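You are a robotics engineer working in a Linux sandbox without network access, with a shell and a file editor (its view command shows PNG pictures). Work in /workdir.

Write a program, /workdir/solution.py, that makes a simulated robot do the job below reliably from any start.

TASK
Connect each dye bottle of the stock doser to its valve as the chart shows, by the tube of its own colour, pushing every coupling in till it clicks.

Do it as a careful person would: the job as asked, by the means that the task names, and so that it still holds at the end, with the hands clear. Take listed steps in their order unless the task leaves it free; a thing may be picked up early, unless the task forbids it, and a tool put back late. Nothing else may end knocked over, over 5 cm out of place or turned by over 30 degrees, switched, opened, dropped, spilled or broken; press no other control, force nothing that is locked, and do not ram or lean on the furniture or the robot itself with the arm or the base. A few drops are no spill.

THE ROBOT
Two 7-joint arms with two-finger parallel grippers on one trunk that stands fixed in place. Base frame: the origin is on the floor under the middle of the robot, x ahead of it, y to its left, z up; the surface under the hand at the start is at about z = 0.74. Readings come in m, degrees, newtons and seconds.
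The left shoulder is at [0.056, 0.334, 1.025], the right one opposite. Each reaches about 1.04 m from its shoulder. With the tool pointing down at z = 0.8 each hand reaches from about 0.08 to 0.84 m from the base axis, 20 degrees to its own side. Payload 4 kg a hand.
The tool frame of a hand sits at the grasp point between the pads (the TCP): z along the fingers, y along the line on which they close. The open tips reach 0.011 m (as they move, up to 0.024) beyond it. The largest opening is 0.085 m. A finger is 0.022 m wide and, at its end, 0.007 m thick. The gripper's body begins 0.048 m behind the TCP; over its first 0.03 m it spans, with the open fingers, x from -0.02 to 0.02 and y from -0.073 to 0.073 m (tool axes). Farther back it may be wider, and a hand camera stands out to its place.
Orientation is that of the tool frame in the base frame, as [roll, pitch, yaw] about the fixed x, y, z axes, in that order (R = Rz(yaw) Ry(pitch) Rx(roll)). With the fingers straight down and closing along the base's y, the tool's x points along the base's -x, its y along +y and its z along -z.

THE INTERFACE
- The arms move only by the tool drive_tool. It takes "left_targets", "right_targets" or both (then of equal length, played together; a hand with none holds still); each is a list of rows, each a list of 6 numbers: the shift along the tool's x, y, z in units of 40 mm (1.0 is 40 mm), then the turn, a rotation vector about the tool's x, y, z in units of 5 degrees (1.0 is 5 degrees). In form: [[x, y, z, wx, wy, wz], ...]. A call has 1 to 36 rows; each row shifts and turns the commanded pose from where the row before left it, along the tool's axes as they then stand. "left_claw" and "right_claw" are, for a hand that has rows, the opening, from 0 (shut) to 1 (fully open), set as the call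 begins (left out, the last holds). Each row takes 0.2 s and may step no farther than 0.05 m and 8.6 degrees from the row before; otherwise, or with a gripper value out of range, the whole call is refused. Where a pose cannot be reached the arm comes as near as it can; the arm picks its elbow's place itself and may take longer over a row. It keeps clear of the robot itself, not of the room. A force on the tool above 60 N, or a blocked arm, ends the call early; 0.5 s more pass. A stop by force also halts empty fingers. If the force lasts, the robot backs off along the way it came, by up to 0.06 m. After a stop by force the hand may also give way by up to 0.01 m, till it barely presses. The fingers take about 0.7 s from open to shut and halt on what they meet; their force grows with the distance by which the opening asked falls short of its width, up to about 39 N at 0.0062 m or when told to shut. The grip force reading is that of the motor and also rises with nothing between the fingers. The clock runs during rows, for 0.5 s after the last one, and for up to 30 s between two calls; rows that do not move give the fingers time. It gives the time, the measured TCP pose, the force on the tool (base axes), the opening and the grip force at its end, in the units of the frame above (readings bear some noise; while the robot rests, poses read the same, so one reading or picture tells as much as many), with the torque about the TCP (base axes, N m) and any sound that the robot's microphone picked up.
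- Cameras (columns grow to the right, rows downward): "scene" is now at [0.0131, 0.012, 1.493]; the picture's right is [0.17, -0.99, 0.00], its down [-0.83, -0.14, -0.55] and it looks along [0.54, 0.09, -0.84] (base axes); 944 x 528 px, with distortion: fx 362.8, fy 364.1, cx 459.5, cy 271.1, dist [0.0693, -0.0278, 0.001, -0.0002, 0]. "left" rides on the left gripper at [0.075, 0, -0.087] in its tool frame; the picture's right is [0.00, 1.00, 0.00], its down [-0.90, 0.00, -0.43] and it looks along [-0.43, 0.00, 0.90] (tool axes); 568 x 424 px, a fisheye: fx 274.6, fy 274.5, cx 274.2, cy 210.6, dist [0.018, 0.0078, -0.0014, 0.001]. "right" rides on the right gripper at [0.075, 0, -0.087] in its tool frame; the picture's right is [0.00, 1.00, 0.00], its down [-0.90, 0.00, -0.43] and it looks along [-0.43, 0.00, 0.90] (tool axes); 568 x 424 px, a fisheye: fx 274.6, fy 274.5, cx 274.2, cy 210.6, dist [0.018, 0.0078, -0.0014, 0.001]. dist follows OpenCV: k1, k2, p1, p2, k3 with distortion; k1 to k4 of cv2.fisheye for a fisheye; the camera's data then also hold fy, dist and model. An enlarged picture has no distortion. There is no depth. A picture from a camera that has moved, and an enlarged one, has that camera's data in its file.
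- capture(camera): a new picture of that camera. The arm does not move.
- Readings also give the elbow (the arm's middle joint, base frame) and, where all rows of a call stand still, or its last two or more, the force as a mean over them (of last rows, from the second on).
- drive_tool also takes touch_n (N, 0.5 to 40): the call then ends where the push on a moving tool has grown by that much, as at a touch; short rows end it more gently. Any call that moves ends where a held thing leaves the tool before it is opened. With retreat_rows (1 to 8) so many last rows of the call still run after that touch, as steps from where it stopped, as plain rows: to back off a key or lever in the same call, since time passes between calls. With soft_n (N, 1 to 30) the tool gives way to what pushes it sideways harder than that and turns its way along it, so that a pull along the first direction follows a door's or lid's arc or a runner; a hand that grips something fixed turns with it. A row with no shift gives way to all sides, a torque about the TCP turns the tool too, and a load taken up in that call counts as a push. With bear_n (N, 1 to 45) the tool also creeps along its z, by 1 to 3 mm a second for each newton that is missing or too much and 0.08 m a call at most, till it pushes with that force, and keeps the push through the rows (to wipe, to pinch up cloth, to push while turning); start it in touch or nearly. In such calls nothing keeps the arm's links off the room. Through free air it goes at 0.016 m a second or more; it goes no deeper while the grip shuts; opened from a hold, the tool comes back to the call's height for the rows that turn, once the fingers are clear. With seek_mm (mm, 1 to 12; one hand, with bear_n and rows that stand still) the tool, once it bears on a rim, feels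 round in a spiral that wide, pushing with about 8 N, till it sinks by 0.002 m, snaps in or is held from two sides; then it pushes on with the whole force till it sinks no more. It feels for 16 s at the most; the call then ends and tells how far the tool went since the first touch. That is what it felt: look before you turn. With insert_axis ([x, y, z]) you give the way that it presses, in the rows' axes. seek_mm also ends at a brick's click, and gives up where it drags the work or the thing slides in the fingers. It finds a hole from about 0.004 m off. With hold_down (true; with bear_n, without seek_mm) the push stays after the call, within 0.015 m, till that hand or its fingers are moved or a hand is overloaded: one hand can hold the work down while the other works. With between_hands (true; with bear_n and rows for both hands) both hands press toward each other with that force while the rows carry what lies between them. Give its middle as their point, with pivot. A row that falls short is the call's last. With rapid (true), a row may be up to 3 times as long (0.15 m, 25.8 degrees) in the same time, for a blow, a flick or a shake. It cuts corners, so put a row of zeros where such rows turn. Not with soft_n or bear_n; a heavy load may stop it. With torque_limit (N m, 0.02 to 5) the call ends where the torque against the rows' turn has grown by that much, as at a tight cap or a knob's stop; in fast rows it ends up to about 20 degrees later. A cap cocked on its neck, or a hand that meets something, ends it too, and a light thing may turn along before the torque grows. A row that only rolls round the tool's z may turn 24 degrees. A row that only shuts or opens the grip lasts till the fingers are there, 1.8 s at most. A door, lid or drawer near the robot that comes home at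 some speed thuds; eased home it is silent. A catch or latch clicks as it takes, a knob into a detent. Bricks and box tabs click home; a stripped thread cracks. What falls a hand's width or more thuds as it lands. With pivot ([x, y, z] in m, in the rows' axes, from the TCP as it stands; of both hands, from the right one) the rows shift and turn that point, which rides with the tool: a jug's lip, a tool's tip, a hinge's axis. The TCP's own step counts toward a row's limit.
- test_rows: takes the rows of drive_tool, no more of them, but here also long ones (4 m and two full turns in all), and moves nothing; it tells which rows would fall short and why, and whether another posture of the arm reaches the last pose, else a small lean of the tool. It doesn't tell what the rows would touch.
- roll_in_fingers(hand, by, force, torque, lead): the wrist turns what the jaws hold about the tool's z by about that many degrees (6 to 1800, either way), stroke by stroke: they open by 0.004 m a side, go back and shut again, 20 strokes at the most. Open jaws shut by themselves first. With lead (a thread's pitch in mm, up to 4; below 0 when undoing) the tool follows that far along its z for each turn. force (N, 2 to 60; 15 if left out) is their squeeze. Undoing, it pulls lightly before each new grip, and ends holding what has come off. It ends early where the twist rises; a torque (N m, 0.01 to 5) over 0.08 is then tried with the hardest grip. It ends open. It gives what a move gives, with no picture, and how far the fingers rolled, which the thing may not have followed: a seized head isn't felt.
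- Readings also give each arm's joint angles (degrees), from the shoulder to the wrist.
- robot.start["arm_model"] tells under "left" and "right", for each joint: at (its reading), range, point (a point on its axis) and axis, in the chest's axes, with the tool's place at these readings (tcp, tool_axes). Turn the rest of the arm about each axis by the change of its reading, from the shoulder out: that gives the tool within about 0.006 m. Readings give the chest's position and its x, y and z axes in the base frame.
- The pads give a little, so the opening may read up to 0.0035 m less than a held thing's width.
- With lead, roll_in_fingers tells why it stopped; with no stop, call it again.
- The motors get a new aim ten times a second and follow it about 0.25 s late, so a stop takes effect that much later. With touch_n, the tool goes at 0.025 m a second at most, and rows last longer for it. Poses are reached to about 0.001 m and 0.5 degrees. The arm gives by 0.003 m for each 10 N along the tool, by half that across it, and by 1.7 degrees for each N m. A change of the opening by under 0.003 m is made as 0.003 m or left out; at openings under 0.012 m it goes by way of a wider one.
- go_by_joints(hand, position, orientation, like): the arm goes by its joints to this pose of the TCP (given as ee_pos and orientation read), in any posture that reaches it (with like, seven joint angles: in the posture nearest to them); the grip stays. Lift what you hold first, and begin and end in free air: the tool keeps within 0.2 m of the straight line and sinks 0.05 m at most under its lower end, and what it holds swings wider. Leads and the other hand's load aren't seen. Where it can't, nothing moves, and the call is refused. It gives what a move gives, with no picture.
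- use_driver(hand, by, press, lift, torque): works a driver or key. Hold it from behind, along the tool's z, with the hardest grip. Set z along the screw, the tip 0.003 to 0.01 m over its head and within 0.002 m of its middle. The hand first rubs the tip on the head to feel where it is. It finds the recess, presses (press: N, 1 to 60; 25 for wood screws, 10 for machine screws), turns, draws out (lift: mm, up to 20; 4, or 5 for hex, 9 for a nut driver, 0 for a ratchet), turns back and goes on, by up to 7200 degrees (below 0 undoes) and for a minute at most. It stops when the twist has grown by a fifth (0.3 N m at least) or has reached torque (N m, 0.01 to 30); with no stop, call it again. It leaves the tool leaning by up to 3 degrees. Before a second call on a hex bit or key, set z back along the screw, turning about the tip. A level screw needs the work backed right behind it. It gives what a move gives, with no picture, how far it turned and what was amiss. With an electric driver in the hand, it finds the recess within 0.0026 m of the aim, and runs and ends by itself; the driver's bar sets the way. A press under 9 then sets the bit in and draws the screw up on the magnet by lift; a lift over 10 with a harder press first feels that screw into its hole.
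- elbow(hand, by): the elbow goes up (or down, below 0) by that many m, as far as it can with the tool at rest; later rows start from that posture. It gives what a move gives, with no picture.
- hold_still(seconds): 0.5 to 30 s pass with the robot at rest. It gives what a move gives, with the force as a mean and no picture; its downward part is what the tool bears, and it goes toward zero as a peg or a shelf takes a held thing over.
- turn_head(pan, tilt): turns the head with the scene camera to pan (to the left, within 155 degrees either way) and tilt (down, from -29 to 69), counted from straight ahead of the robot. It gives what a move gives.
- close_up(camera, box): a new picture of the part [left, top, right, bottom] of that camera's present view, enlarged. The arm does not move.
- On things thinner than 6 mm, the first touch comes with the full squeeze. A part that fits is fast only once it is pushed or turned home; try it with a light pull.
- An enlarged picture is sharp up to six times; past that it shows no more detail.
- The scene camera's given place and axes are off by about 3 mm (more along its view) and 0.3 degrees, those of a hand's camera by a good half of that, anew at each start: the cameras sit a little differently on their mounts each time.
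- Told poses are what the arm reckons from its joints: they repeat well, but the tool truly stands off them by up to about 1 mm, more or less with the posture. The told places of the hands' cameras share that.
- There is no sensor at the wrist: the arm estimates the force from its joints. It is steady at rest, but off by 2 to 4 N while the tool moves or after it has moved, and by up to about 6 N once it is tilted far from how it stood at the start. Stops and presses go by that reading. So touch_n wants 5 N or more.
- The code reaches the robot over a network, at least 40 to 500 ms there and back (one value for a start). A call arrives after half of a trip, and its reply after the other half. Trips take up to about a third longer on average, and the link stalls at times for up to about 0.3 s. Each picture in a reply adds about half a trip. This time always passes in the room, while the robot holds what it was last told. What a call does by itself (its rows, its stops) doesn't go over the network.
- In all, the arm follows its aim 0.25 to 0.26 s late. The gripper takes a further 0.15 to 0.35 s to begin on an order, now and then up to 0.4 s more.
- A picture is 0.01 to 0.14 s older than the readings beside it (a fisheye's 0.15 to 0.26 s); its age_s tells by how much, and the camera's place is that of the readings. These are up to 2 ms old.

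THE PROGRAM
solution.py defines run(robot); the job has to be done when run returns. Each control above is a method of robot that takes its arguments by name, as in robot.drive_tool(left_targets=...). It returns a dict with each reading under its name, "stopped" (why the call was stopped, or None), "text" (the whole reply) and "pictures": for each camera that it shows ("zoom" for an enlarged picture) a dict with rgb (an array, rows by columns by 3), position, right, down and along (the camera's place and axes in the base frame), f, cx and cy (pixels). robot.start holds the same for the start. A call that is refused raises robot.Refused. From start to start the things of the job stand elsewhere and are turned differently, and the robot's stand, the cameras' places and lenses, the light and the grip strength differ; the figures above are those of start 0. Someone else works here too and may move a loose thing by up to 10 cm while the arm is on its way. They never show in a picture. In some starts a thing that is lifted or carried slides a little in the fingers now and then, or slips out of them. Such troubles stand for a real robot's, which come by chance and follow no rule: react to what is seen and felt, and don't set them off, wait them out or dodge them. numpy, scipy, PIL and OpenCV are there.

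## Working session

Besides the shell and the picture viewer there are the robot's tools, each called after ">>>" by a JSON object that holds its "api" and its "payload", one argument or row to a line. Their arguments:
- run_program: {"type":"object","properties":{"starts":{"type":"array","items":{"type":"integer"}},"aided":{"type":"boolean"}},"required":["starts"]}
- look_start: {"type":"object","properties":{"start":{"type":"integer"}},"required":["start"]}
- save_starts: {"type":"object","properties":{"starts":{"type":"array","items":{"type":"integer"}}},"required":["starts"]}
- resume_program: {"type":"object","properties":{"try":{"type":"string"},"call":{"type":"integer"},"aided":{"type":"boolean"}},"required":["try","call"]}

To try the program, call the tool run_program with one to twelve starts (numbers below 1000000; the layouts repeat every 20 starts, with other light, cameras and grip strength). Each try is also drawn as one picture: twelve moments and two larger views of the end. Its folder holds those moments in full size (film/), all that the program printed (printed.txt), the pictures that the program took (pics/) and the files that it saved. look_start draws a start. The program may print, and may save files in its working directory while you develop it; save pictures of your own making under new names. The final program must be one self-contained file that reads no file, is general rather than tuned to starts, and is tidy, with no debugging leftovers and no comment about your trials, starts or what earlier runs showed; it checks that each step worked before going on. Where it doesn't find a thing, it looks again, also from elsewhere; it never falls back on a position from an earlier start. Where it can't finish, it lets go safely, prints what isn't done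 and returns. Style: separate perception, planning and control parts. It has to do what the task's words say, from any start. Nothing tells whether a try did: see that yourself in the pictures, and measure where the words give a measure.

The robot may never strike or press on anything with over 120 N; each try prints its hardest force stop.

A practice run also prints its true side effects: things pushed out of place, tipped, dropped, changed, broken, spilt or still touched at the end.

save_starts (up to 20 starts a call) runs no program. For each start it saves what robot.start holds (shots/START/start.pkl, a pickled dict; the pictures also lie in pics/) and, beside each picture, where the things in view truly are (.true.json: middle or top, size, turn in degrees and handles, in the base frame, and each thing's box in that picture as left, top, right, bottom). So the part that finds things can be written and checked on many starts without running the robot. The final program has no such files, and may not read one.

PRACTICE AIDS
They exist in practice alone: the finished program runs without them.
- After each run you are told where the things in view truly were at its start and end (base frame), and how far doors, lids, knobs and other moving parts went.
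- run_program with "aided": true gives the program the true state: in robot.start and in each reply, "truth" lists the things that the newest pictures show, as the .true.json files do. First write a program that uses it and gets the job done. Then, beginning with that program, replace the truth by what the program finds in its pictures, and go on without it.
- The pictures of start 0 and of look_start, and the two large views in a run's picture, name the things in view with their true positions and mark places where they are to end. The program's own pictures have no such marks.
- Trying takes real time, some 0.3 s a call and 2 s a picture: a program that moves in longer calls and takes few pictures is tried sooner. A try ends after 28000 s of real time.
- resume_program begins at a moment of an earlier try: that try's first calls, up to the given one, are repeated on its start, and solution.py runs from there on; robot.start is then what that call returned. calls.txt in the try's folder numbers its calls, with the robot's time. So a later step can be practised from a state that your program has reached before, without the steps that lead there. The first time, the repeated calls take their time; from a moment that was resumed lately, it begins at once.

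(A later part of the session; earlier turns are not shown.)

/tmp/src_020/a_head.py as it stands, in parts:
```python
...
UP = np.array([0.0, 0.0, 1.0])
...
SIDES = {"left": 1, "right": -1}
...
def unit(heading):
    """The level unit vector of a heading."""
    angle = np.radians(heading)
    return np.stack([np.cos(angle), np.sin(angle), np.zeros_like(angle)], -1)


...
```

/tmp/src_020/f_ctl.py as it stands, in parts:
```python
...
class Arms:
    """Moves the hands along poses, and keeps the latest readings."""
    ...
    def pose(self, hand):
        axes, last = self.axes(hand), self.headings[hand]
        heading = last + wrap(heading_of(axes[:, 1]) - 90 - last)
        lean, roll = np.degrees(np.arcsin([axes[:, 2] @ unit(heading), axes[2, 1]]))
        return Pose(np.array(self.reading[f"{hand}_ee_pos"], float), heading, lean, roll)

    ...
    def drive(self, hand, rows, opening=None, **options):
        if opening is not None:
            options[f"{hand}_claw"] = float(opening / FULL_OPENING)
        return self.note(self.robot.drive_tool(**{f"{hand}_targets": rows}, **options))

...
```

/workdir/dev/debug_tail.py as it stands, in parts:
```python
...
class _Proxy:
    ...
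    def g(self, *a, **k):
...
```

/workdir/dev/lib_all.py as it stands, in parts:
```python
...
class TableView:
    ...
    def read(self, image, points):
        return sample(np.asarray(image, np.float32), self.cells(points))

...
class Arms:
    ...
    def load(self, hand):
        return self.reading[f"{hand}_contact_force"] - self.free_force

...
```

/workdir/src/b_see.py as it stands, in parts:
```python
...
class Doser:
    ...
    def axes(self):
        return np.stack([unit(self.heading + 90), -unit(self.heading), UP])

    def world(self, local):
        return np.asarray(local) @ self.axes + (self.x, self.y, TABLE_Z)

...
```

View /workdir/view/t.png

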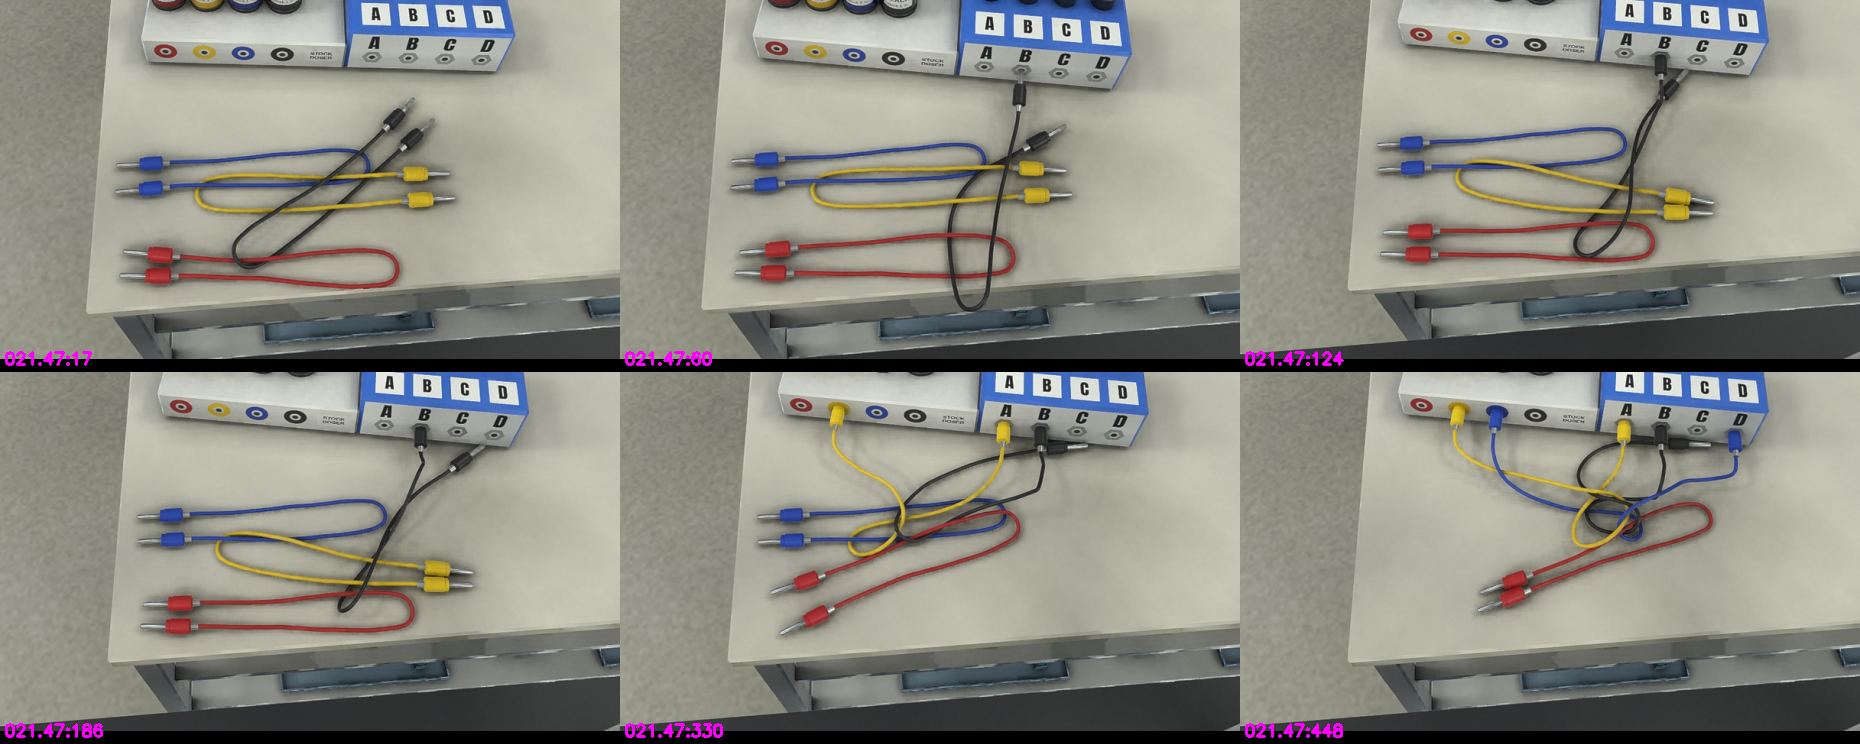

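```bash
cd /workdir && cat > dev/t_jam.py <<'E'
import re,glob,sys,pickle,numpy as np
from scipy.spatial.transform import Rotation as Rot
for a in sys.argv[1:]:
    run,n=a.split(':'); d='/workdir/runs/'+run.replace('.','_start'); n=int(n)
    log=[x for x in pickle.load(open(d+'/log.pkl','rb'))[1] if isinstance(x[2],dict)]
    m=re.search(r'#%d-(\d+) enter\[(\w+) D\((.*?)\) (\S+) H\((.*?)\)\]'%n,open(d+'/notes.txt').read()); h=m[2]
    D=list(map(float,m[3].split(',')));u=np.array([np.cos(np.radians(D[2])),np.sin(np.radians(D[2])),0]);v=np.array([-u[1],u[0],0]); B=np.array([u,v,[0,0,1]])
    q0=log[n-1][2]; g=lambda q,k:np.array(q[h+'_'+k]); print(a,h,m[4],m[5])
    k=n
    while k<int(m[1]) or 'pivot' in log[k][1]: k+=1
    for _,kw,q in log[n:k+1]:
        A=Rot.from_euler('xyz',g(q,'orientation'),degrees=True).as_matrix(); lean=np.degrees(np.arcsin(A[:,2]@u)); yaw=np.degrees(np.arcsin(-A[:,1]@u)); 
        p=B@(g(q,'ee_pos')-g(q0,'ee_pos'))*1e3; f=B@(g(q,'contact_force')-g(q0,'contact_force')); M=B@(g(q,'moment')-g(q0,'moment'))
        print('   p %5.1f %4.1f %4.1f lean %4.1f yaw %4.1f F %5.1f %4.1f %4.1f M %5.2f %5.2f %5.2f'%(*p,lean,yaw,*f,*M),'snap' if 'snap' in q['text'] else '')
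E
python dev/t_jam.py 021.47:36 021.45:71 021.45:265 021.45:35 021.49:74 020.29:340
```

```text
021.47:36 right -0.1135 -0.1,18.5,10.1
   p  11.2 -0.4  0.6 lean  9.8 yaw  0.1 F  -0.7 -1.3  2.6 M  0.04  0.04  0.02 
   p  21.7 -0.6  2.1 lean  9.4 yaw  0.2 F  -2.0 -0.4 -0.4 M  0.17 -0.17 -0.04 
   p  21.7 -0.6  2.2 lean  9.3 yaw  0.3 F  -5.8 -1.0  1.4 M  0.19 -0.17 -0.05 
   p  21.8 -0.6  2.3 lean  9.2 yaw  0.3 F  -9.5 -1.2  2.3 M  0.21 -0.18 -0.06 
   p  21.8 -0.7  2.3 lean  9.1 yaw  0.3 F -12.0 -1.2  1.6 M  0.18 -0.07 -0.08 
   p  22.1 -0.7  2.4 lean  8.9 yaw  0.5 F -14.6 -0.5  3.2 M  0.12  0.06 -0.07 
   p  26.6 -0.6  1.5 lean  9.7 yaw  0.1 F  -8.7 -0.4 -2.4 M  0.24  0.09  0.06 
   p  26.8 -0.7  1.7 lean  9.4 yaw  0.2 F -14.3 -0.1  1.0 M  0.20 -0.14 -0.02 
   p  26.9 -0.7  1.7 lean  9.1 yaw  0.2 F -17.5 -0.6  2.6 M  0.19 -0.06 -0.11 
   p  26.9 -0.8  1.7 lean  9.0 yaw  0.3 F -20.9 -1.0  3.6 M  0.16 -0.02 -0.11 
   p  27.0 -0.7  1.8 lean  8.8 yaw  0.3 F -23.5 -1.3  3.0 M  0.17  0.02 -0.07 
   p  27.6 -0.9  1.7 lean  8.8 yaw  0.3 F -23.9  1.3 -0.4 M  0.20  0.15 -0.04 
   p  28.3 -0.8  1.8 lean  8.8 yaw  0.4 F -25.8  0.3  0.8 M  0.16  0.11 -0.16 
   p  28.7 -0.7  1.8 lean  8.6 yaw  0.5 F -28.7 -0.7  1.9 M  0.12  0.16 -0.16 
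   p  29.0 -0.7  1.9 lean  8.5 yaw  0.4 F  -9.5 -0.8 -4.6 M  0.36  0.07 -0.05 
   p   3.0  3.1  3.3 lean 10.6 yaw -0.2 F  18.2  8.2 -5.5 M  0.30 -0.40 -0.05 
021.45:71 left 0.054 -1.0,19.7,3.0
   p   9.4  1.2  1.0 lean  3.1 yaw  0.1 F  -0.1 -0.2 -0.1 M  0.05  0.05 -0.16 
   p  22.7  0.9  2.4 lean  1.4 yaw -0.2 F  -1.1 -0.7 -0.2 M -0.15  0.01 -0.03 
   p  22.7  0.9  2.5 lean  1.3 yaw -0.2 F  -4.8  0.0  1.0 M -0.15  0.02  0.01 
   p  22.8  0.9  2.6 lean  1.1 yaw -0.2 F  -8.4  0.7  2.0 M -0.13  0.02  0.07 
   p  22.8  0.8  2.6 lean  1.0 yaw -0.2 F -11.1  0.6  0.8 M -0.17  0.12  0.06 
   p  22.9  0.8  2.7 lean  0.9 yaw -0.2 F -14.9  1.1  1.9 M -0.11  0.08  0.08 
   p  23.1  0.7  2.6 lean  1.0 yaw -0.3 F -18.0  1.2  3.2 M -0.16  0.20  0.10 
   p  23.2  0.8  2.7 lean  0.8 yaw -0.3 F -19.2 -0.1  1.3 M -0.17  0.22  0.09 
   p  24.2  1.0  2.2 lean  1.0 yaw -0.4 F -20.1  1.1  1.5 M -0.30  0.36  0.22 
   p  25.2  0.9  2.2 lean  0.8 yaw -0.5 F -23.1  1.2  0.4 M -0.31  0.41  0.21 
   p  25.8  0.8  2.3 lean  0.6 yaw -0.4 F -24.0  1.0  1.4 M -0.34  0.40  0.26 
   p  26.0  0.8  2.3 lean  0.3 yaw -0.5 F -27.6  0.2  2.4 M -0.35  0.51  0.29 
   p  26.0  0.8  2.2 lean  0.4 yaw -0.5 F  -8.8 -0.7 -2.9 M -0.37  0.33  0.17 
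   p -13.1  2.7  4.4 lean  1.4 yaw -0.5 F   0.4 -0.4 -0.9 M  0.16  0.06 -0.08 
021.45:265 left -0.2095 -1.2,19.0,13.7
   p  19.5 -0.1  1.0 lean 13.7 yaw  0.1 F  -4.8  1.4  1.5 M -0.13  0.01 -0.05 
   p  25.3  0.4  0.9 lean 13.2 yaw -0.4 F   0.3  0.2  0.3 M -0.27  0.07  0.04 
   p  25.3  0.4  0.9 lean 13.2 yaw -0.5 F  -2.9  1.5  0.7 M -0.26 -0.02  0.09 
   p  25.3  0.4  1.0 lean 13.1 yaw -0.5 F  -6.0  2.7  1.5 M -0.27  0.03  0.12 
   p  25.4  0.5  1.1 lean 12.9 yaw -0.5 F  -8.5  2.0  1.7 M -0.20  0.04  0.18 
   p  25.4  0.5  1.1 lean 12.8 yaw -0.5 F -11.1  2.6  1.1 M -0.24  0.13  0.15 
   p  25.4  0.5  1.1 lean 12.7 yaw -0.5 F -13.6  2.2  1.2 M -0.26  0.13  0.17 
   p  25.5  0.6  1.0 lean 12.8 yaw -0.7 F -16.8  3.9  2.1 M -0.26  0.16  0.17 
   p  25.5  0.7  1.0 lean 12.7 yaw -0.9 F -19.2  3.2  1.1 M -0.33  0.14  0.15 
   p  25.6  0.7  1.1 lean 12.5 yaw -1.0 F -21.8  2.5  1.5 M -0.29  0.18  0.17 
   p  25.7  0.7  1.1 lean 12.4 yaw -1.0 F -24.6  3.6  2.0 M -0.29  0.24  0.18 
   p  27.2  0.5  1.1 lean 12.6 yaw -1.1 F -22.4  1.2 -1.1 M -0.39  0.37  0.10 
   p  27.2  0.4  1.1 lean 12.5 yaw -1.2 F -25.6  2.4  0.2 M -0.37  0.43  0.13 
   p  27.4  0.5  1.1 lean 12.3 yaw -1.3 F -27.7  1.7  0.7 M -0.37  0.48  0.16 
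   p  27.6  0.6  1.1 lean 12.2 yaw -1.2 F -11.7 -4.5 -3.9 M -0.48  0.28  0.01 
   p  27.6  0.5  1.2 lean 12.2 yaw -1.1 F   1.7 -0.0 -1.0 M -0.41  0.04  0.02 
021.45:35 right -0.1135 0.7,20.3,10.4
   p  12.8 -0.0  0.8 lean 10.1 yaw  0.2 F   0.4 -0.6 -0.8 M -0.07  0.11 -0.11 
   p  28.2 -0.2  1.8 lean  9.1 yaw  0.4 F  -1.1 -0.8 -1.2 M -0.05 -0.05 -0.18 
   p  28.2 -0.2  1.8 lean  9.1 yaw  0.4 F  -4.4 -1.4  0.0 M -0.07 -0.09 -0.19 
   p  28.3 -0.2  1.9 lean  8.9 yaw  0.5 F  -7.3 -2.2  1.0 M -0.04 -0.05 -0.19 
   p  28.4 -0.2  1.9 lean  8.7 yaw  0.6 F  -9.8 -1.3  1.5 M -0.06  0.01 -0.20 
   p  29.7 -0.2  1.4 lean  9.0 yaw  0.5 F  -8.8 -0.3 -1.1 M -0.03  0.38 -0.25 
   p  29.9 -0.2  1.5 lean  8.9 yaw  0.5 F -11.2 -0.9  0.4 M -0.06  0.34 -0.27 
   p  30.5 -0.2  1.4 lean  8.7 yaw  0.5 F -13.6 -1.7  2.0 M -0.04  0.36 -0.31 
   p  30.9 -0.3  1.5 lean  8.6 yaw  0.6 F -17.4 -1.1  1.8 M -0.02  0.17 -0.27 
   p  36.1 -0.2  1.2 lean  8.8 yaw  0.6 F  -9.9  2.3 -3.2 M -0.29  0.34 -0.15 
   p  40.5 -0.0  1.2 lean  8.8 yaw  0.7 F  -8.4  0.4  0.7 M -0.29  0.20 -0.16 snap
   p  40.7 -0.1  1.4 lean  8.5 yaw  0.6 F  -3.5  1.5 -2.0 M -0.17  0.16 -0.09 
   p  40.7 -0.1  1.3 lean  8.6 yaw  0.5 F   0.0 -0.9 -0.6 M -0.22  0.03 -0.23 
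021.49:74 right 0.054 0.2,18.8,13.4
   p  21.7  0.5  1.2 lean 13.7 yaw  0.3 F  -3.9  2.9 -0.3 M -0.33 -0.34 -0.05 
   p  22.3  0.6  1.5 lean 13.6 yaw  0.4 F  -5.7  2.4 -0.2 M -0.26 -0.21 -0.05 
   p  23.8  0.8  1.4 lean 13.5 yaw  0.3 F  -8.6  1.1  0.8 M -0.25 -0.38 -0.10 
   p  24.3  0.7  1.6 lean 13.4 yaw  0.3 F  -9.9  1.1  1.3 M -0.40 -0.25 -0.15 
   p  28.8  1.1  1.2 lean 13.7 yaw  0.1 F  -4.0  0.7 -1.5 M -0.34 -0.18 -0.03 
   p  29.9  1.1  0.9 lean 13.9 yaw  0.0 F  -7.9  0.3 -0.1 M -0.30 -0.45 -0.02 
   p  29.9  1.1  1.0 lean 13.8 yaw  0.1 F -12.3 -1.6  1.7 M -0.26 -0.44 -0.02 
   p  30.1  1.2  0.9 lean 13.9 yaw  0.0 F -14.3 -0.9  1.9 M -0.35 -0.18 -0.05 
   p  30.3  1.2  1.0 lean 13.6 yaw  0.1 F -17.8 -1.0  1.7 M -0.38 -0.22 -0.06 
   p  30.4  1.2  1.1 lean 13.4 yaw  0.1 F -21.3 -1.3  2.9 M -0.36 -0.17 -0.06 
   p  31.4  1.0  1.0 lean 13.5 yaw  0.2 F -21.6 -1.2  1.7 M -0.31 -0.05 -0.08 
   p  32.4  1.0  1.0 lean 13.5 yaw  0.2 F -24.0 -0.8  1.8 M -0.37 -0.14 -0.07 
   p  32.6  0.9  1.1 lean 13.2 yaw  0.3 F -27.7 -0.4  1.3 M -0.42 -0.07 -0.10 
   p  32.6  0.8  1.1 lean 13.2 yaw  0.2 F  -7.2  2.0 -5.3 M -0.27 -0.18  0.00 
   p  32.6  0.8  1.0 lean 13.4 yaw  0.2 F  -2.4  1.7 -0.3 M -0.40 -0.19  0.03 
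020.29:340 right -0.1615 1.2,17.8,14.3
   p  18.3 -1.1  1.6 lean 14.5 yaw  0.2 F  -0.7 -0.9  0.6 M  0.24  0.15  0.12 
   p  20.3 -1.3  1.7 lean 14.6 yaw  0.2 F   0.0 -1.1  0.8 M  0.23  0.21  0.18 
   p  21.7 -1.2  1.9 lean 14.4 yaw  0.2 F  -0.1 -1.0 -0.8 M  0.18  0.20  0.11 
   p  24.3 -1.2  1.9 lean 14.5 yaw  0.3 F  -0.7 -0.6 -0.1 M  0.32  0.22  0.20 
   p  24.3 -1.2  2.0 lean 14.4 yaw  0.3 F  -5.7 -1.1  2.5 M  0.24  0.19  0.15 
   p  25.0 -1.2  1.9 lean 14.5 yaw -0.1 F  -7.7 -0.2  1.6 M  0.18  0.28  0.19 
   p  25.5 -1.2  2.0 lean 14.4 yaw -0.0 F -10.4  0.1  2.3 M  0.10  0.29  0.14 
   p  25.8 -1.3  1.6 lean 14.5 yaw  0.2 F -12.1  0.8  0.8 M  0.03  0.38  0.15 
   p  26.1 -1.2  1.7 lean 14.4 yaw  0.2 F -17.4  0.1  2.8 M  0.01  0.37  0.12 
   p  26.2 -1.4  1.8 lean 14.3 yaw  0.3 F -22.1  0.2  4.0 M  0.03  0.37  0.10 
   p  26.6 -1.0  1.7 lean 14.4 yaw -0.0 F -22.8 -0.5  2.1 M  0.04  0.44  0.09 
   p  26.8 -0.9  1.8 lean 14.2 yaw -0.0 F -27.1 -0.2  2.0 M  0.03  0.42  0.06 
   p  26.7 -1.0  1.8 lean 14.2 yaw  0.0 F  -5.1  0.9 -3.5 M  0.10  0.26  0.08 
   p  26.7 -1.1  1.8 lean 14.3 yaw  0.0 F   2.5 -1.4 -0.5 M  0.05  0.19  0.06 
```

```bash
cd /workdir && cat dev/build.sh dev/resume.py; cat src/a_head.py src/b_see.py src/c_see.py src/d_see.py src/e_plan.py src/f_ctl.py > solution.py; cat >> solution.py <<'E'

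WIGGLES = ((1.5, 0), (1.5, 1.2), (1.5, -1.2), (3, 0), (0, 1.5), (0, -1.5), (-1.5, 0), (3, 1.5), (3, -1.5), (4.5, 0), (-3, 0), (0, 0))
def run(robot):
    arms = Arms.__new__(Arms); arms.robot, arms.reading = robot, robot.start
    arms.headings = dict.fromkeys(SIDES, 0.0); arms.free_force, arms.clicked = np.zeros(3), False
    hand = max(SIDES, key=lambda h: robot.start[h + "_grip_force"])
    P0 = arms.pose(hand); ahead, left = unit(P0.heading), unit(P0.heading + 90); B = np.array([ahead, left, UP])
    offset = [0.0, 0.0, 0.019]; tilt = np.zeros(2); k = 0
    force = arms.load(hand); push = -force @ ahead
    print(hand, P0, force)
    for _ in range(24):
        change = np.zeros(2)
        if push > 19:
            if k == len(WIGGLES): break
            change = np.array(WIGGLES[k]) - tilt; tilt += change; k += 1
        turn = -change[0] * left + change[1] * UP
        shift = (0.002 if push < 23 else 0.0) * ahead + 0.0002 * (force - (force @ ahead) * ahead) + np.cross(np.radians(turn), -0.035 * ahead)
        A = arms.axes(hand)
        r = arms.drive(hand, [np.r_[shift @ A / 0.04, turn @ A / 5].tolist()], pivot=offset)
        force = arms.load(hand); push = -force @ ahead; P = arms.pose(hand)
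        print('tilt', tilt, 'p', (B @ (P.world(offset) - P0.world(offset)) * 1e3).round(1), 'lean %.1f yaw %.1f' % (P.lean - P0.lean, P.heading - P0.heading), 'F', (B @ force).round(), 'CLICK' if arms.clicked else '')
        if arms.clicked or r['stopped']: break
    robot.capture(camera='scene')
E
for r in 021_start47:48,52 021_start45:81,85 021_start49:85,90 020_start26:84,92; do sed -n "${r#*:}p" runs/${r%:*}/calls.txt | cut -c1-150; echo; done; grep -E "push_home" runs/021_start49/notes.txt runs/020_start26/notes.txt | grep NOCLICK
```

```text
#!/bin/bash
cd /workdir
if [ "$1" = final ]; then cat src/*.py > solution.py; else cat src/*.py dev/debug_tail.py > solution.py; fi
python -m py_compile solution.py && (python -m pyflakes solution.py 2>/dev/null | grep -v '_P' ); wc -l solution.py
# usage: resume.py RUN N ; appends to solution.py the job's state at the start of the do() that began after call N
import sys,pickle,base64
d=f'/workdir/runs/{sys.argv[1]}'; S=pickle.load(open(d+'/states.pkl','rb')); st,LOG=pickle.load(open(d+'/log.pkl','rb'))
n=int(sys.argv[2]); assert n in S, sorted(S)
blob=base64.b64encode(pickle.dumps((S[n],{k:st[k] for k in ('arm_model','chest position','chest axes')}))).decode()
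open('/workdir/solution.py','a').write(f'''
import base64 as _b
_S, _ST = _pk.loads(_b.b64decode("{blob}"))
_init = Reach.__init__
Reach.__init__ = lambda s, start, hand: _init(s, _ST, hand)
def _resume(self):
    _P.n = {n}; _P.start.update(_ST)
    self.doser = Doser(*_S['doser']); self.links = _S['links']; self.plugged = _S['plugged']; self.unseated = _S.get('unseated', {{}}); self.table = _S['table']
    self.eyes.offsets = _S['offsets']; self.setbacks = _S['setbacks']; self.failed_grasps = _S['failed']
    self.arms.rest(); self.arms.headings = {{h: parking(h).heading for h in SIDES}}
    self.eyes.overview = self.eyes.look('scene')
    self.survey()
    for _ in range(int({sys.argv[3] if len(sys.argv)>3 else 26})):
        if not self.missing() or not self.work():
            return
        self.survey()
Job.run = _resume
''')
print('resume at call',n)
48 71.2 s drive_tool
49 72.0 s drive_tool
50 72.8 s drive_tool
51 73.6 s drive_tool
52 77.2 s drive_tool

81 190.0 s drive_tool
82 191.1 s drive_tool
83 192.2 s drive_tool
84 193.3 s drive_tool
85 197.2 s drive_tool

85 168.1 s drive_tool
86 169.2 s drive_tool
87 170.2 s drive_tool
88 171.3 s drive_tool
89 173.4 s drive_tool
90 174.9 s drive_tool

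84 152.4 s drive_tool
85 153.4 s drive_tool
86 154.3 s drive_tool
87 156.3 s drive_tool
88 157.8 s drive_tool
89 180.7 s drive_tool
90 180.9 s close_up
91 186.6 s drive_tool
92 191.9 s drive_tool

runs/021_start49/notes.txt:#75-88 push_home[right H(0.2,18.8,13.4) 27] -> None n13 peak28 gap-24.1 NOCLICK
runs/020_start26/notes.txt:#75-86 push_home[right 0.054 H(-5.6,19.7,1.0) 27 0.02771] -> None n11 peak28 gap-13.7 NOCLICK
runs/020_start26/notes.txt:#142-161 push_home[right -0.0655 H(1.1,18.7,11.9) 27 0.02729] -> None n19 peak31 gap-29.6 NOCLICK
runs/020_start26/notes.txt:#246-256 push_home[left 0.106 H(-3.5,19.3,3.8) 27 0.01744] -> None n10 peak27 gap-20.0 NOCLICK
```

>>> {"api": "resume_program", "payload": {
  "try": "021_start47",
  "call": 49,
  "aided": true
}}

```text
start 47: the program ran to its end; ended at 75 s after 4 calls; force stops 0; side effects: sd black tube a is still touched; picture: runs/022_start47/film.png
truly, at the start (base frame, m): red dosing tube middle [0.251, -0.048, 0.745]; red coupling middle [0.253, 0.11, 0.748], turned 10.0 degrees; red coupling middle [0.277, 0.108, 0.748], turned -39.0 degrees; yellow dosing tube middle [0.341, -0.062, 0.745]; yellow coupling middle [0.351, -0.22, 0.748], turned 62.0 degrees; yellow coupling middle [0.319, -0.219, 0.748], turned 61.0 degrees; blue dosing tube middle [0.373, -0.036, 0.744]; blue coupling middle [0.357, 0.121, 0.748], turned -127.0 degrees; blue coupling middle [0.39, 0.122, 0.748], turned 111.0 degrees; black dosing tube middle [0.328, -0.088, 0.748]; black coupling middle [0.436, -0.206, 0.748], turned 44.0 degrees; black coupling middle [0.406, -0.224, 0.748], turned 37.0 degrees; stock doser middle [0.578, -0.123, 0.812], turned -96.0 degrees; tube chart middle [0.855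, -0.211, 0.873], turned -94.0 degrees
truly, at the end (base frame, m): red dosing tube middle [0.259, -0.049, 0.745]; red coupling middle [0.252, 0.11, 0.748], turned -3.0 degrees; red coupling middle [0.277, 0.106, 0.749], turned 4.0 degrees; yellow dosing tube middle [0.343, -0.062, 0.745]; yellow coupling middle [0.352, -0.22, 0.748], turned 119.0 degrees; yellow coupling middle [0.318, -0.219, 0.748], turned 40.0 degrees; blue dosing tube middle [0.373, -0.036, 0.744]; blue coupling middle [0.357, 0.121, 0.748], turned -119.0 degrees; blue coupling middle [0.39, 0.122, 0.748], turned 108.0 degrees; black dosing tube middle [0.327, -0.165, 0.762]; black coupling middle [0.503, -0.228, 0.773], turned 83.0 degrees; black coupling middle [0.393, -0.234, 0.75], turned 30.0 degrees; stock doser middle [0.579, -0.123, 0.812], turned -96.0 degrees; tube chart middle [0.855, -0.211, 0.873], turned -94.0 degrees
right Pose(position=array([ 0.4741, -0.2254,  0.7926]), heading=-5.430597288621243, lean=np.float64(8.800052773761932), roll=np.float64(-0.19764566689520235)) [-24.9   4.7  -0.5]
tilt [1.5 0. ] p [ 9.  -0.1 -1.4] lean 1.9 yaw -0.2 F [-10.   1.  -6.] 
tilt [1.5 0. ] p [10.1  0.1 -1.3] lean 2.0 yaw -0.2 F [-12.   0.  -2.] 
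tilt [1.5 0. ] p [12.3  0.  -1.5] lean 2.1 yaw -0.2 F [-11.   0.  -2.] CLICK
```

>>> {"api": "resume_program", "payload": {
  "try": "021_start45",
  "call": 82,
  "aided": true
}}

```text
start 45: the program ran to its end; ended at 195 s after 4 calls; force stops 0; side effects: sd black tube b is still touched; picture: runs/023_start45/film.png
truly, at the start (base frame, m): red dosing tube middle [0.272, 0.039, 0.743]; red coupling middle [0.249, 0.196, 0.748], turned 79.0 degrees; red coupling middle [0.283, 0.198, 0.748], turned 73.0 degrees; yellow dosing tube middle [0.346, 0.097, 0.743]; yellow coupling middle [0.355, -0.061, 0.748], turned 109.0 degrees; yellow coupling middle [0.321, -0.06, 0.748], turned -100.0 degrees; blue dosing tube middle [0.373, 0.113, 0.743]; blue coupling middle [0.356, 0.271, 0.748], turned -122.0 degrees; blue coupling middle [0.39, 0.271, 0.748], turned 65.0 degrees; black dosing tube middle [0.404, 0.105, 0.743]; black coupling middle [0.427, -0.052, 0.748], turned -56.0 degrees; black coupling middle [0.393, -0.053, 0.748], turned 26.0 degrees; stock doser middle [0.564, 0.069, 0.812], turned -92.0 degrees
truly, at the end (base frame, m): red dosing tube middle [0.272, 0.039, 0.743]; red coupling middle [0.249, 0.196, 0.748], turned 79.0 degrees; red coupling middle [0.283, 0.198, 0.748], turned 73.0 degrees; yellow dosing tube middle [0.345, 0.097, 0.743]; yellow coupling middle [0.355, -0.062, 0.748], turned 148.0 degrees; yellow coupling middle [0.321, -0.06, 0.748], turned -86.0 degrees; blue dosing tube middle [0.374, 0.111, 0.744]; blue coupling middle [0.356, 0.271, 0.748], turned 25.0 degrees; blue coupling middle [0.391, 0.268, 0.748], turned -99.0 degrees; black dosing tube middle [0.402, 0.095, 0.758]; black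 coupling middle [0.496, -0.041, 0.773], turned -92.0 degrees; black coupling middle [0.503, 0.126, 0.773], turned 78.0 degrees; stock doser middle [0.564, 0.069, 0.812], turned -92.0 degrees; tube chart middle [0.837, 0.072, 0.873], turned -86.0 degrees
left Pose(position=array([0.4777, 0.1263, 0.7946]), heading=-3.498952820525176, lean=np.float64(0.6000009137866102), roll=np.float64(0.099994516930985)) [-23.2   4.4   2.4]
tilt [1.5 0. ] p [ 1.9  0.3 -0.8] lean 1.3 yaw -0.2 F [-18.  -1.  -1.] 
tilt [1.5 0. ] p [ 2.5  0.4 -0.9] lean 1.2 yaw -0.2 F [-22.  -0.   1.] 
tilt [1.5 1.2] p [12.6 -0.1 -1.3] lean 2.0 yaw 1.0 F [-8.  1. -4.] CLICK
```

>>> {"api": "resume_program", "payload": {
  "try": "021_start49",
  "call": 86,
  "aided": true
}}

```text
start 49: the program ran to its end; ended at 173 s after 4 calls; force stops 0; side effects: sd black tube b is still touched; picture: runs/024_start49/film.png
truly, at the start (base frame, m): red dosing tube middle [0.376, -0.032, 0.745]; red coupling middle [0.302, 0.115, 0.748], turned 27.0 degrees; red coupling middle [0.348, 0.12, 0.748], turned 5.0 degrees; yellow dosing tube middle [0.403, -0.061, 0.746]; yellow coupling middle [0.379, -0.218, 0.748], turned 136.0 degrees; yellow coupling middle [0.334, -0.204, 0.748], turned 134.0 degrees; blue dosing tube middle [0.429, -0.045, 0.746]; blue coupling middle [0.417, 0.114, 0.748], turned -123.0 degrees; blue coupling middle [0.443, 0.111, 0.748], turned -172.0 degrees; black dosing tube middle [0.446, -0.032, 0.744]; black coupling middle [0.49, -0.185, 0.748], turned -83.0 degrees; black coupling middle [0.454, -0.191, 0.748], turned 134.0 degrees; stock doser middle [0.65, -0.103, 0.812], turned -82.0 degrees
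truly, at the end (base frame, m): red dosing tube middle [0.376, -0.032, 0.746]; red coupling middle [0.301, 0.115, 0.749], turned 26.0 degrees; red coupling middle [0.349, 0.12, 0.749], turned 23.0 degrees; yellow dosing tube middle [0.404, -0.062, 0.747]; yellow coupling middle [0.376, -0.218, 0.748], turned 25.0 degrees; yellow coupling middle [0.332, -0.204, 0.748], turned -5.0 degrees; blue dosing tube middle [0.43, -0.046, 0.746]; blue coupling middle [0.418, 0.114, 0.748], turned -164.0 degrees; blue coupling middle [0.446, 0.108, 0.748], turned -156.0 degrees; black dosing tube middle [0.482, -0.107, 0.757]; black coupling middle [0.602, -0.223, 0.773], turned -71.0 degrees; black coupling middle [0.579, -0.058, 0.773], turned 75.0 degrees; stock doser middle [0.65, -0.103, 0.812], turned -82.0 degrees; tube chart middle [0.904, -0.137, 0.873], turned -81.0 degrees
right Pose(position=array([ 0.5558, -0.063 ,  0.7915]), heading=8.653310747931528, lean=np.float64(13.500079236665906), roll=np.float64(-0.19447396255679383)) [-23.1  -5.    2.2]
tilt [1.5 0. ] p [ 5.5  0.2 -0.8] lean 1.6 yaw -0.0 F [-11.   0.  -2.] 
tilt [1.5 0. ] p [ 6.7 -0.1 -0.8] lean 1.6 yaw 0.1 F [-13.  -0.  -2.] 
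tilt [1.5 0. ] p [ 9.9  0.1 -0.7] lean 1.8 yaw 0.1 F [-11.   1.   0.] CLICK
```

```bash
cd /workdir && python dev/brief.py '021_start5[15]' | cut -c1-2200; python dev/brief.py '021_start41' | cut -c1-1500
```

```text
== 021_start51 t=1084 | 1#17 blaV r-90 p26 | 2#56 blaB r-86 p20 | 3#93 yelV r-75 pin1.9 laid | 4#116 yelV r-74 p23 | 5#154 yelB l-77 p16 | 6#192 bluB l88 p16 | 7#231 bluV l90 p26 | 8#272 redV r40 pin2.3 !did not shut cleanly on red tube !did not shut cleanly on red tube | 9#292 redB l87 p19 | 10#333 redV r46 !there is no room for at red tube | 11#348 redV r46 body4.4 !did not shut cleanly on red tube !did not shut cleanly on red tube | 12#368 drawred r-54 !there is no room for at red tube | 13#383 redV r24 body1.4 SEEK p28NOCLICK !red did not go home !red did not go home laid | 14#423 redV r-54 SEEK p22
    All four tubes are connected.
== 021_start55 t=1507 | 1#16 blaV r-88 p17 | 2#54 blaB r-92 p18 | 3#92 clearblu l58 tube2.5 laid | 4#115 yelV r-74 p15 | 5#152 yelB r-87 p24 | 6#191 bluB l72 pin1.5 laid | 7#214 bluB l68 p17 | 8#260 bluV r-262 p20 | 9#300 redV r-1 body1.2 p17 | 10#339 redB l61 tube2.5 laid | 11#362 redB l74 tube2.5 laid | 12#385 redB l75 tube2.5 laid | 13#408 redB l75 tube2.5 laid | 14#431 redB l79 pin2.2 laid | 15#454 redB l79 pin2.2 laid | 16#477 redB l82 tube2.5 laid | 17#503 drawred l76 tube2.5 laid | 18#527 redB r-188 !red is not where it was seen | 19#543 redB r-188 !red is not where it was seen | 20#559 drawred r-7 tube2.4 laid | 21#584 redB r-15 pin1.5 laid | 22#607 redB r-32 p20
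    All four tubes are connected.
== 021_start41 t=995 | 1#16 blaV r-94 body1.1 p26 | 2#59 blaB r-89 p19 | 3#100 clearblu l106 pin1.5 !left arm was stopped: stopped in !left arm was stopped: stopped in !left arm was stopped: stopped in | 4#125 yelB l-16 body1.1 SEEK p18 | 5#162 yelV r-66 p20 | 6#203 bluB l104 pin1.5 laid | 7#226 bluB l134 p19 | 8#263 bluV r-194 p28NOCLICK | #306 HOLD p17 | 10#329 redB l114 SEEK p19 | 11#370 redV l112 SEEK DOSER5 DOSER10 p25NOCLICK | #419 HOLD p21NOCLICK !red did not go home laid | 13#446 redV r-46 p18
    All four tubes are connected.
```

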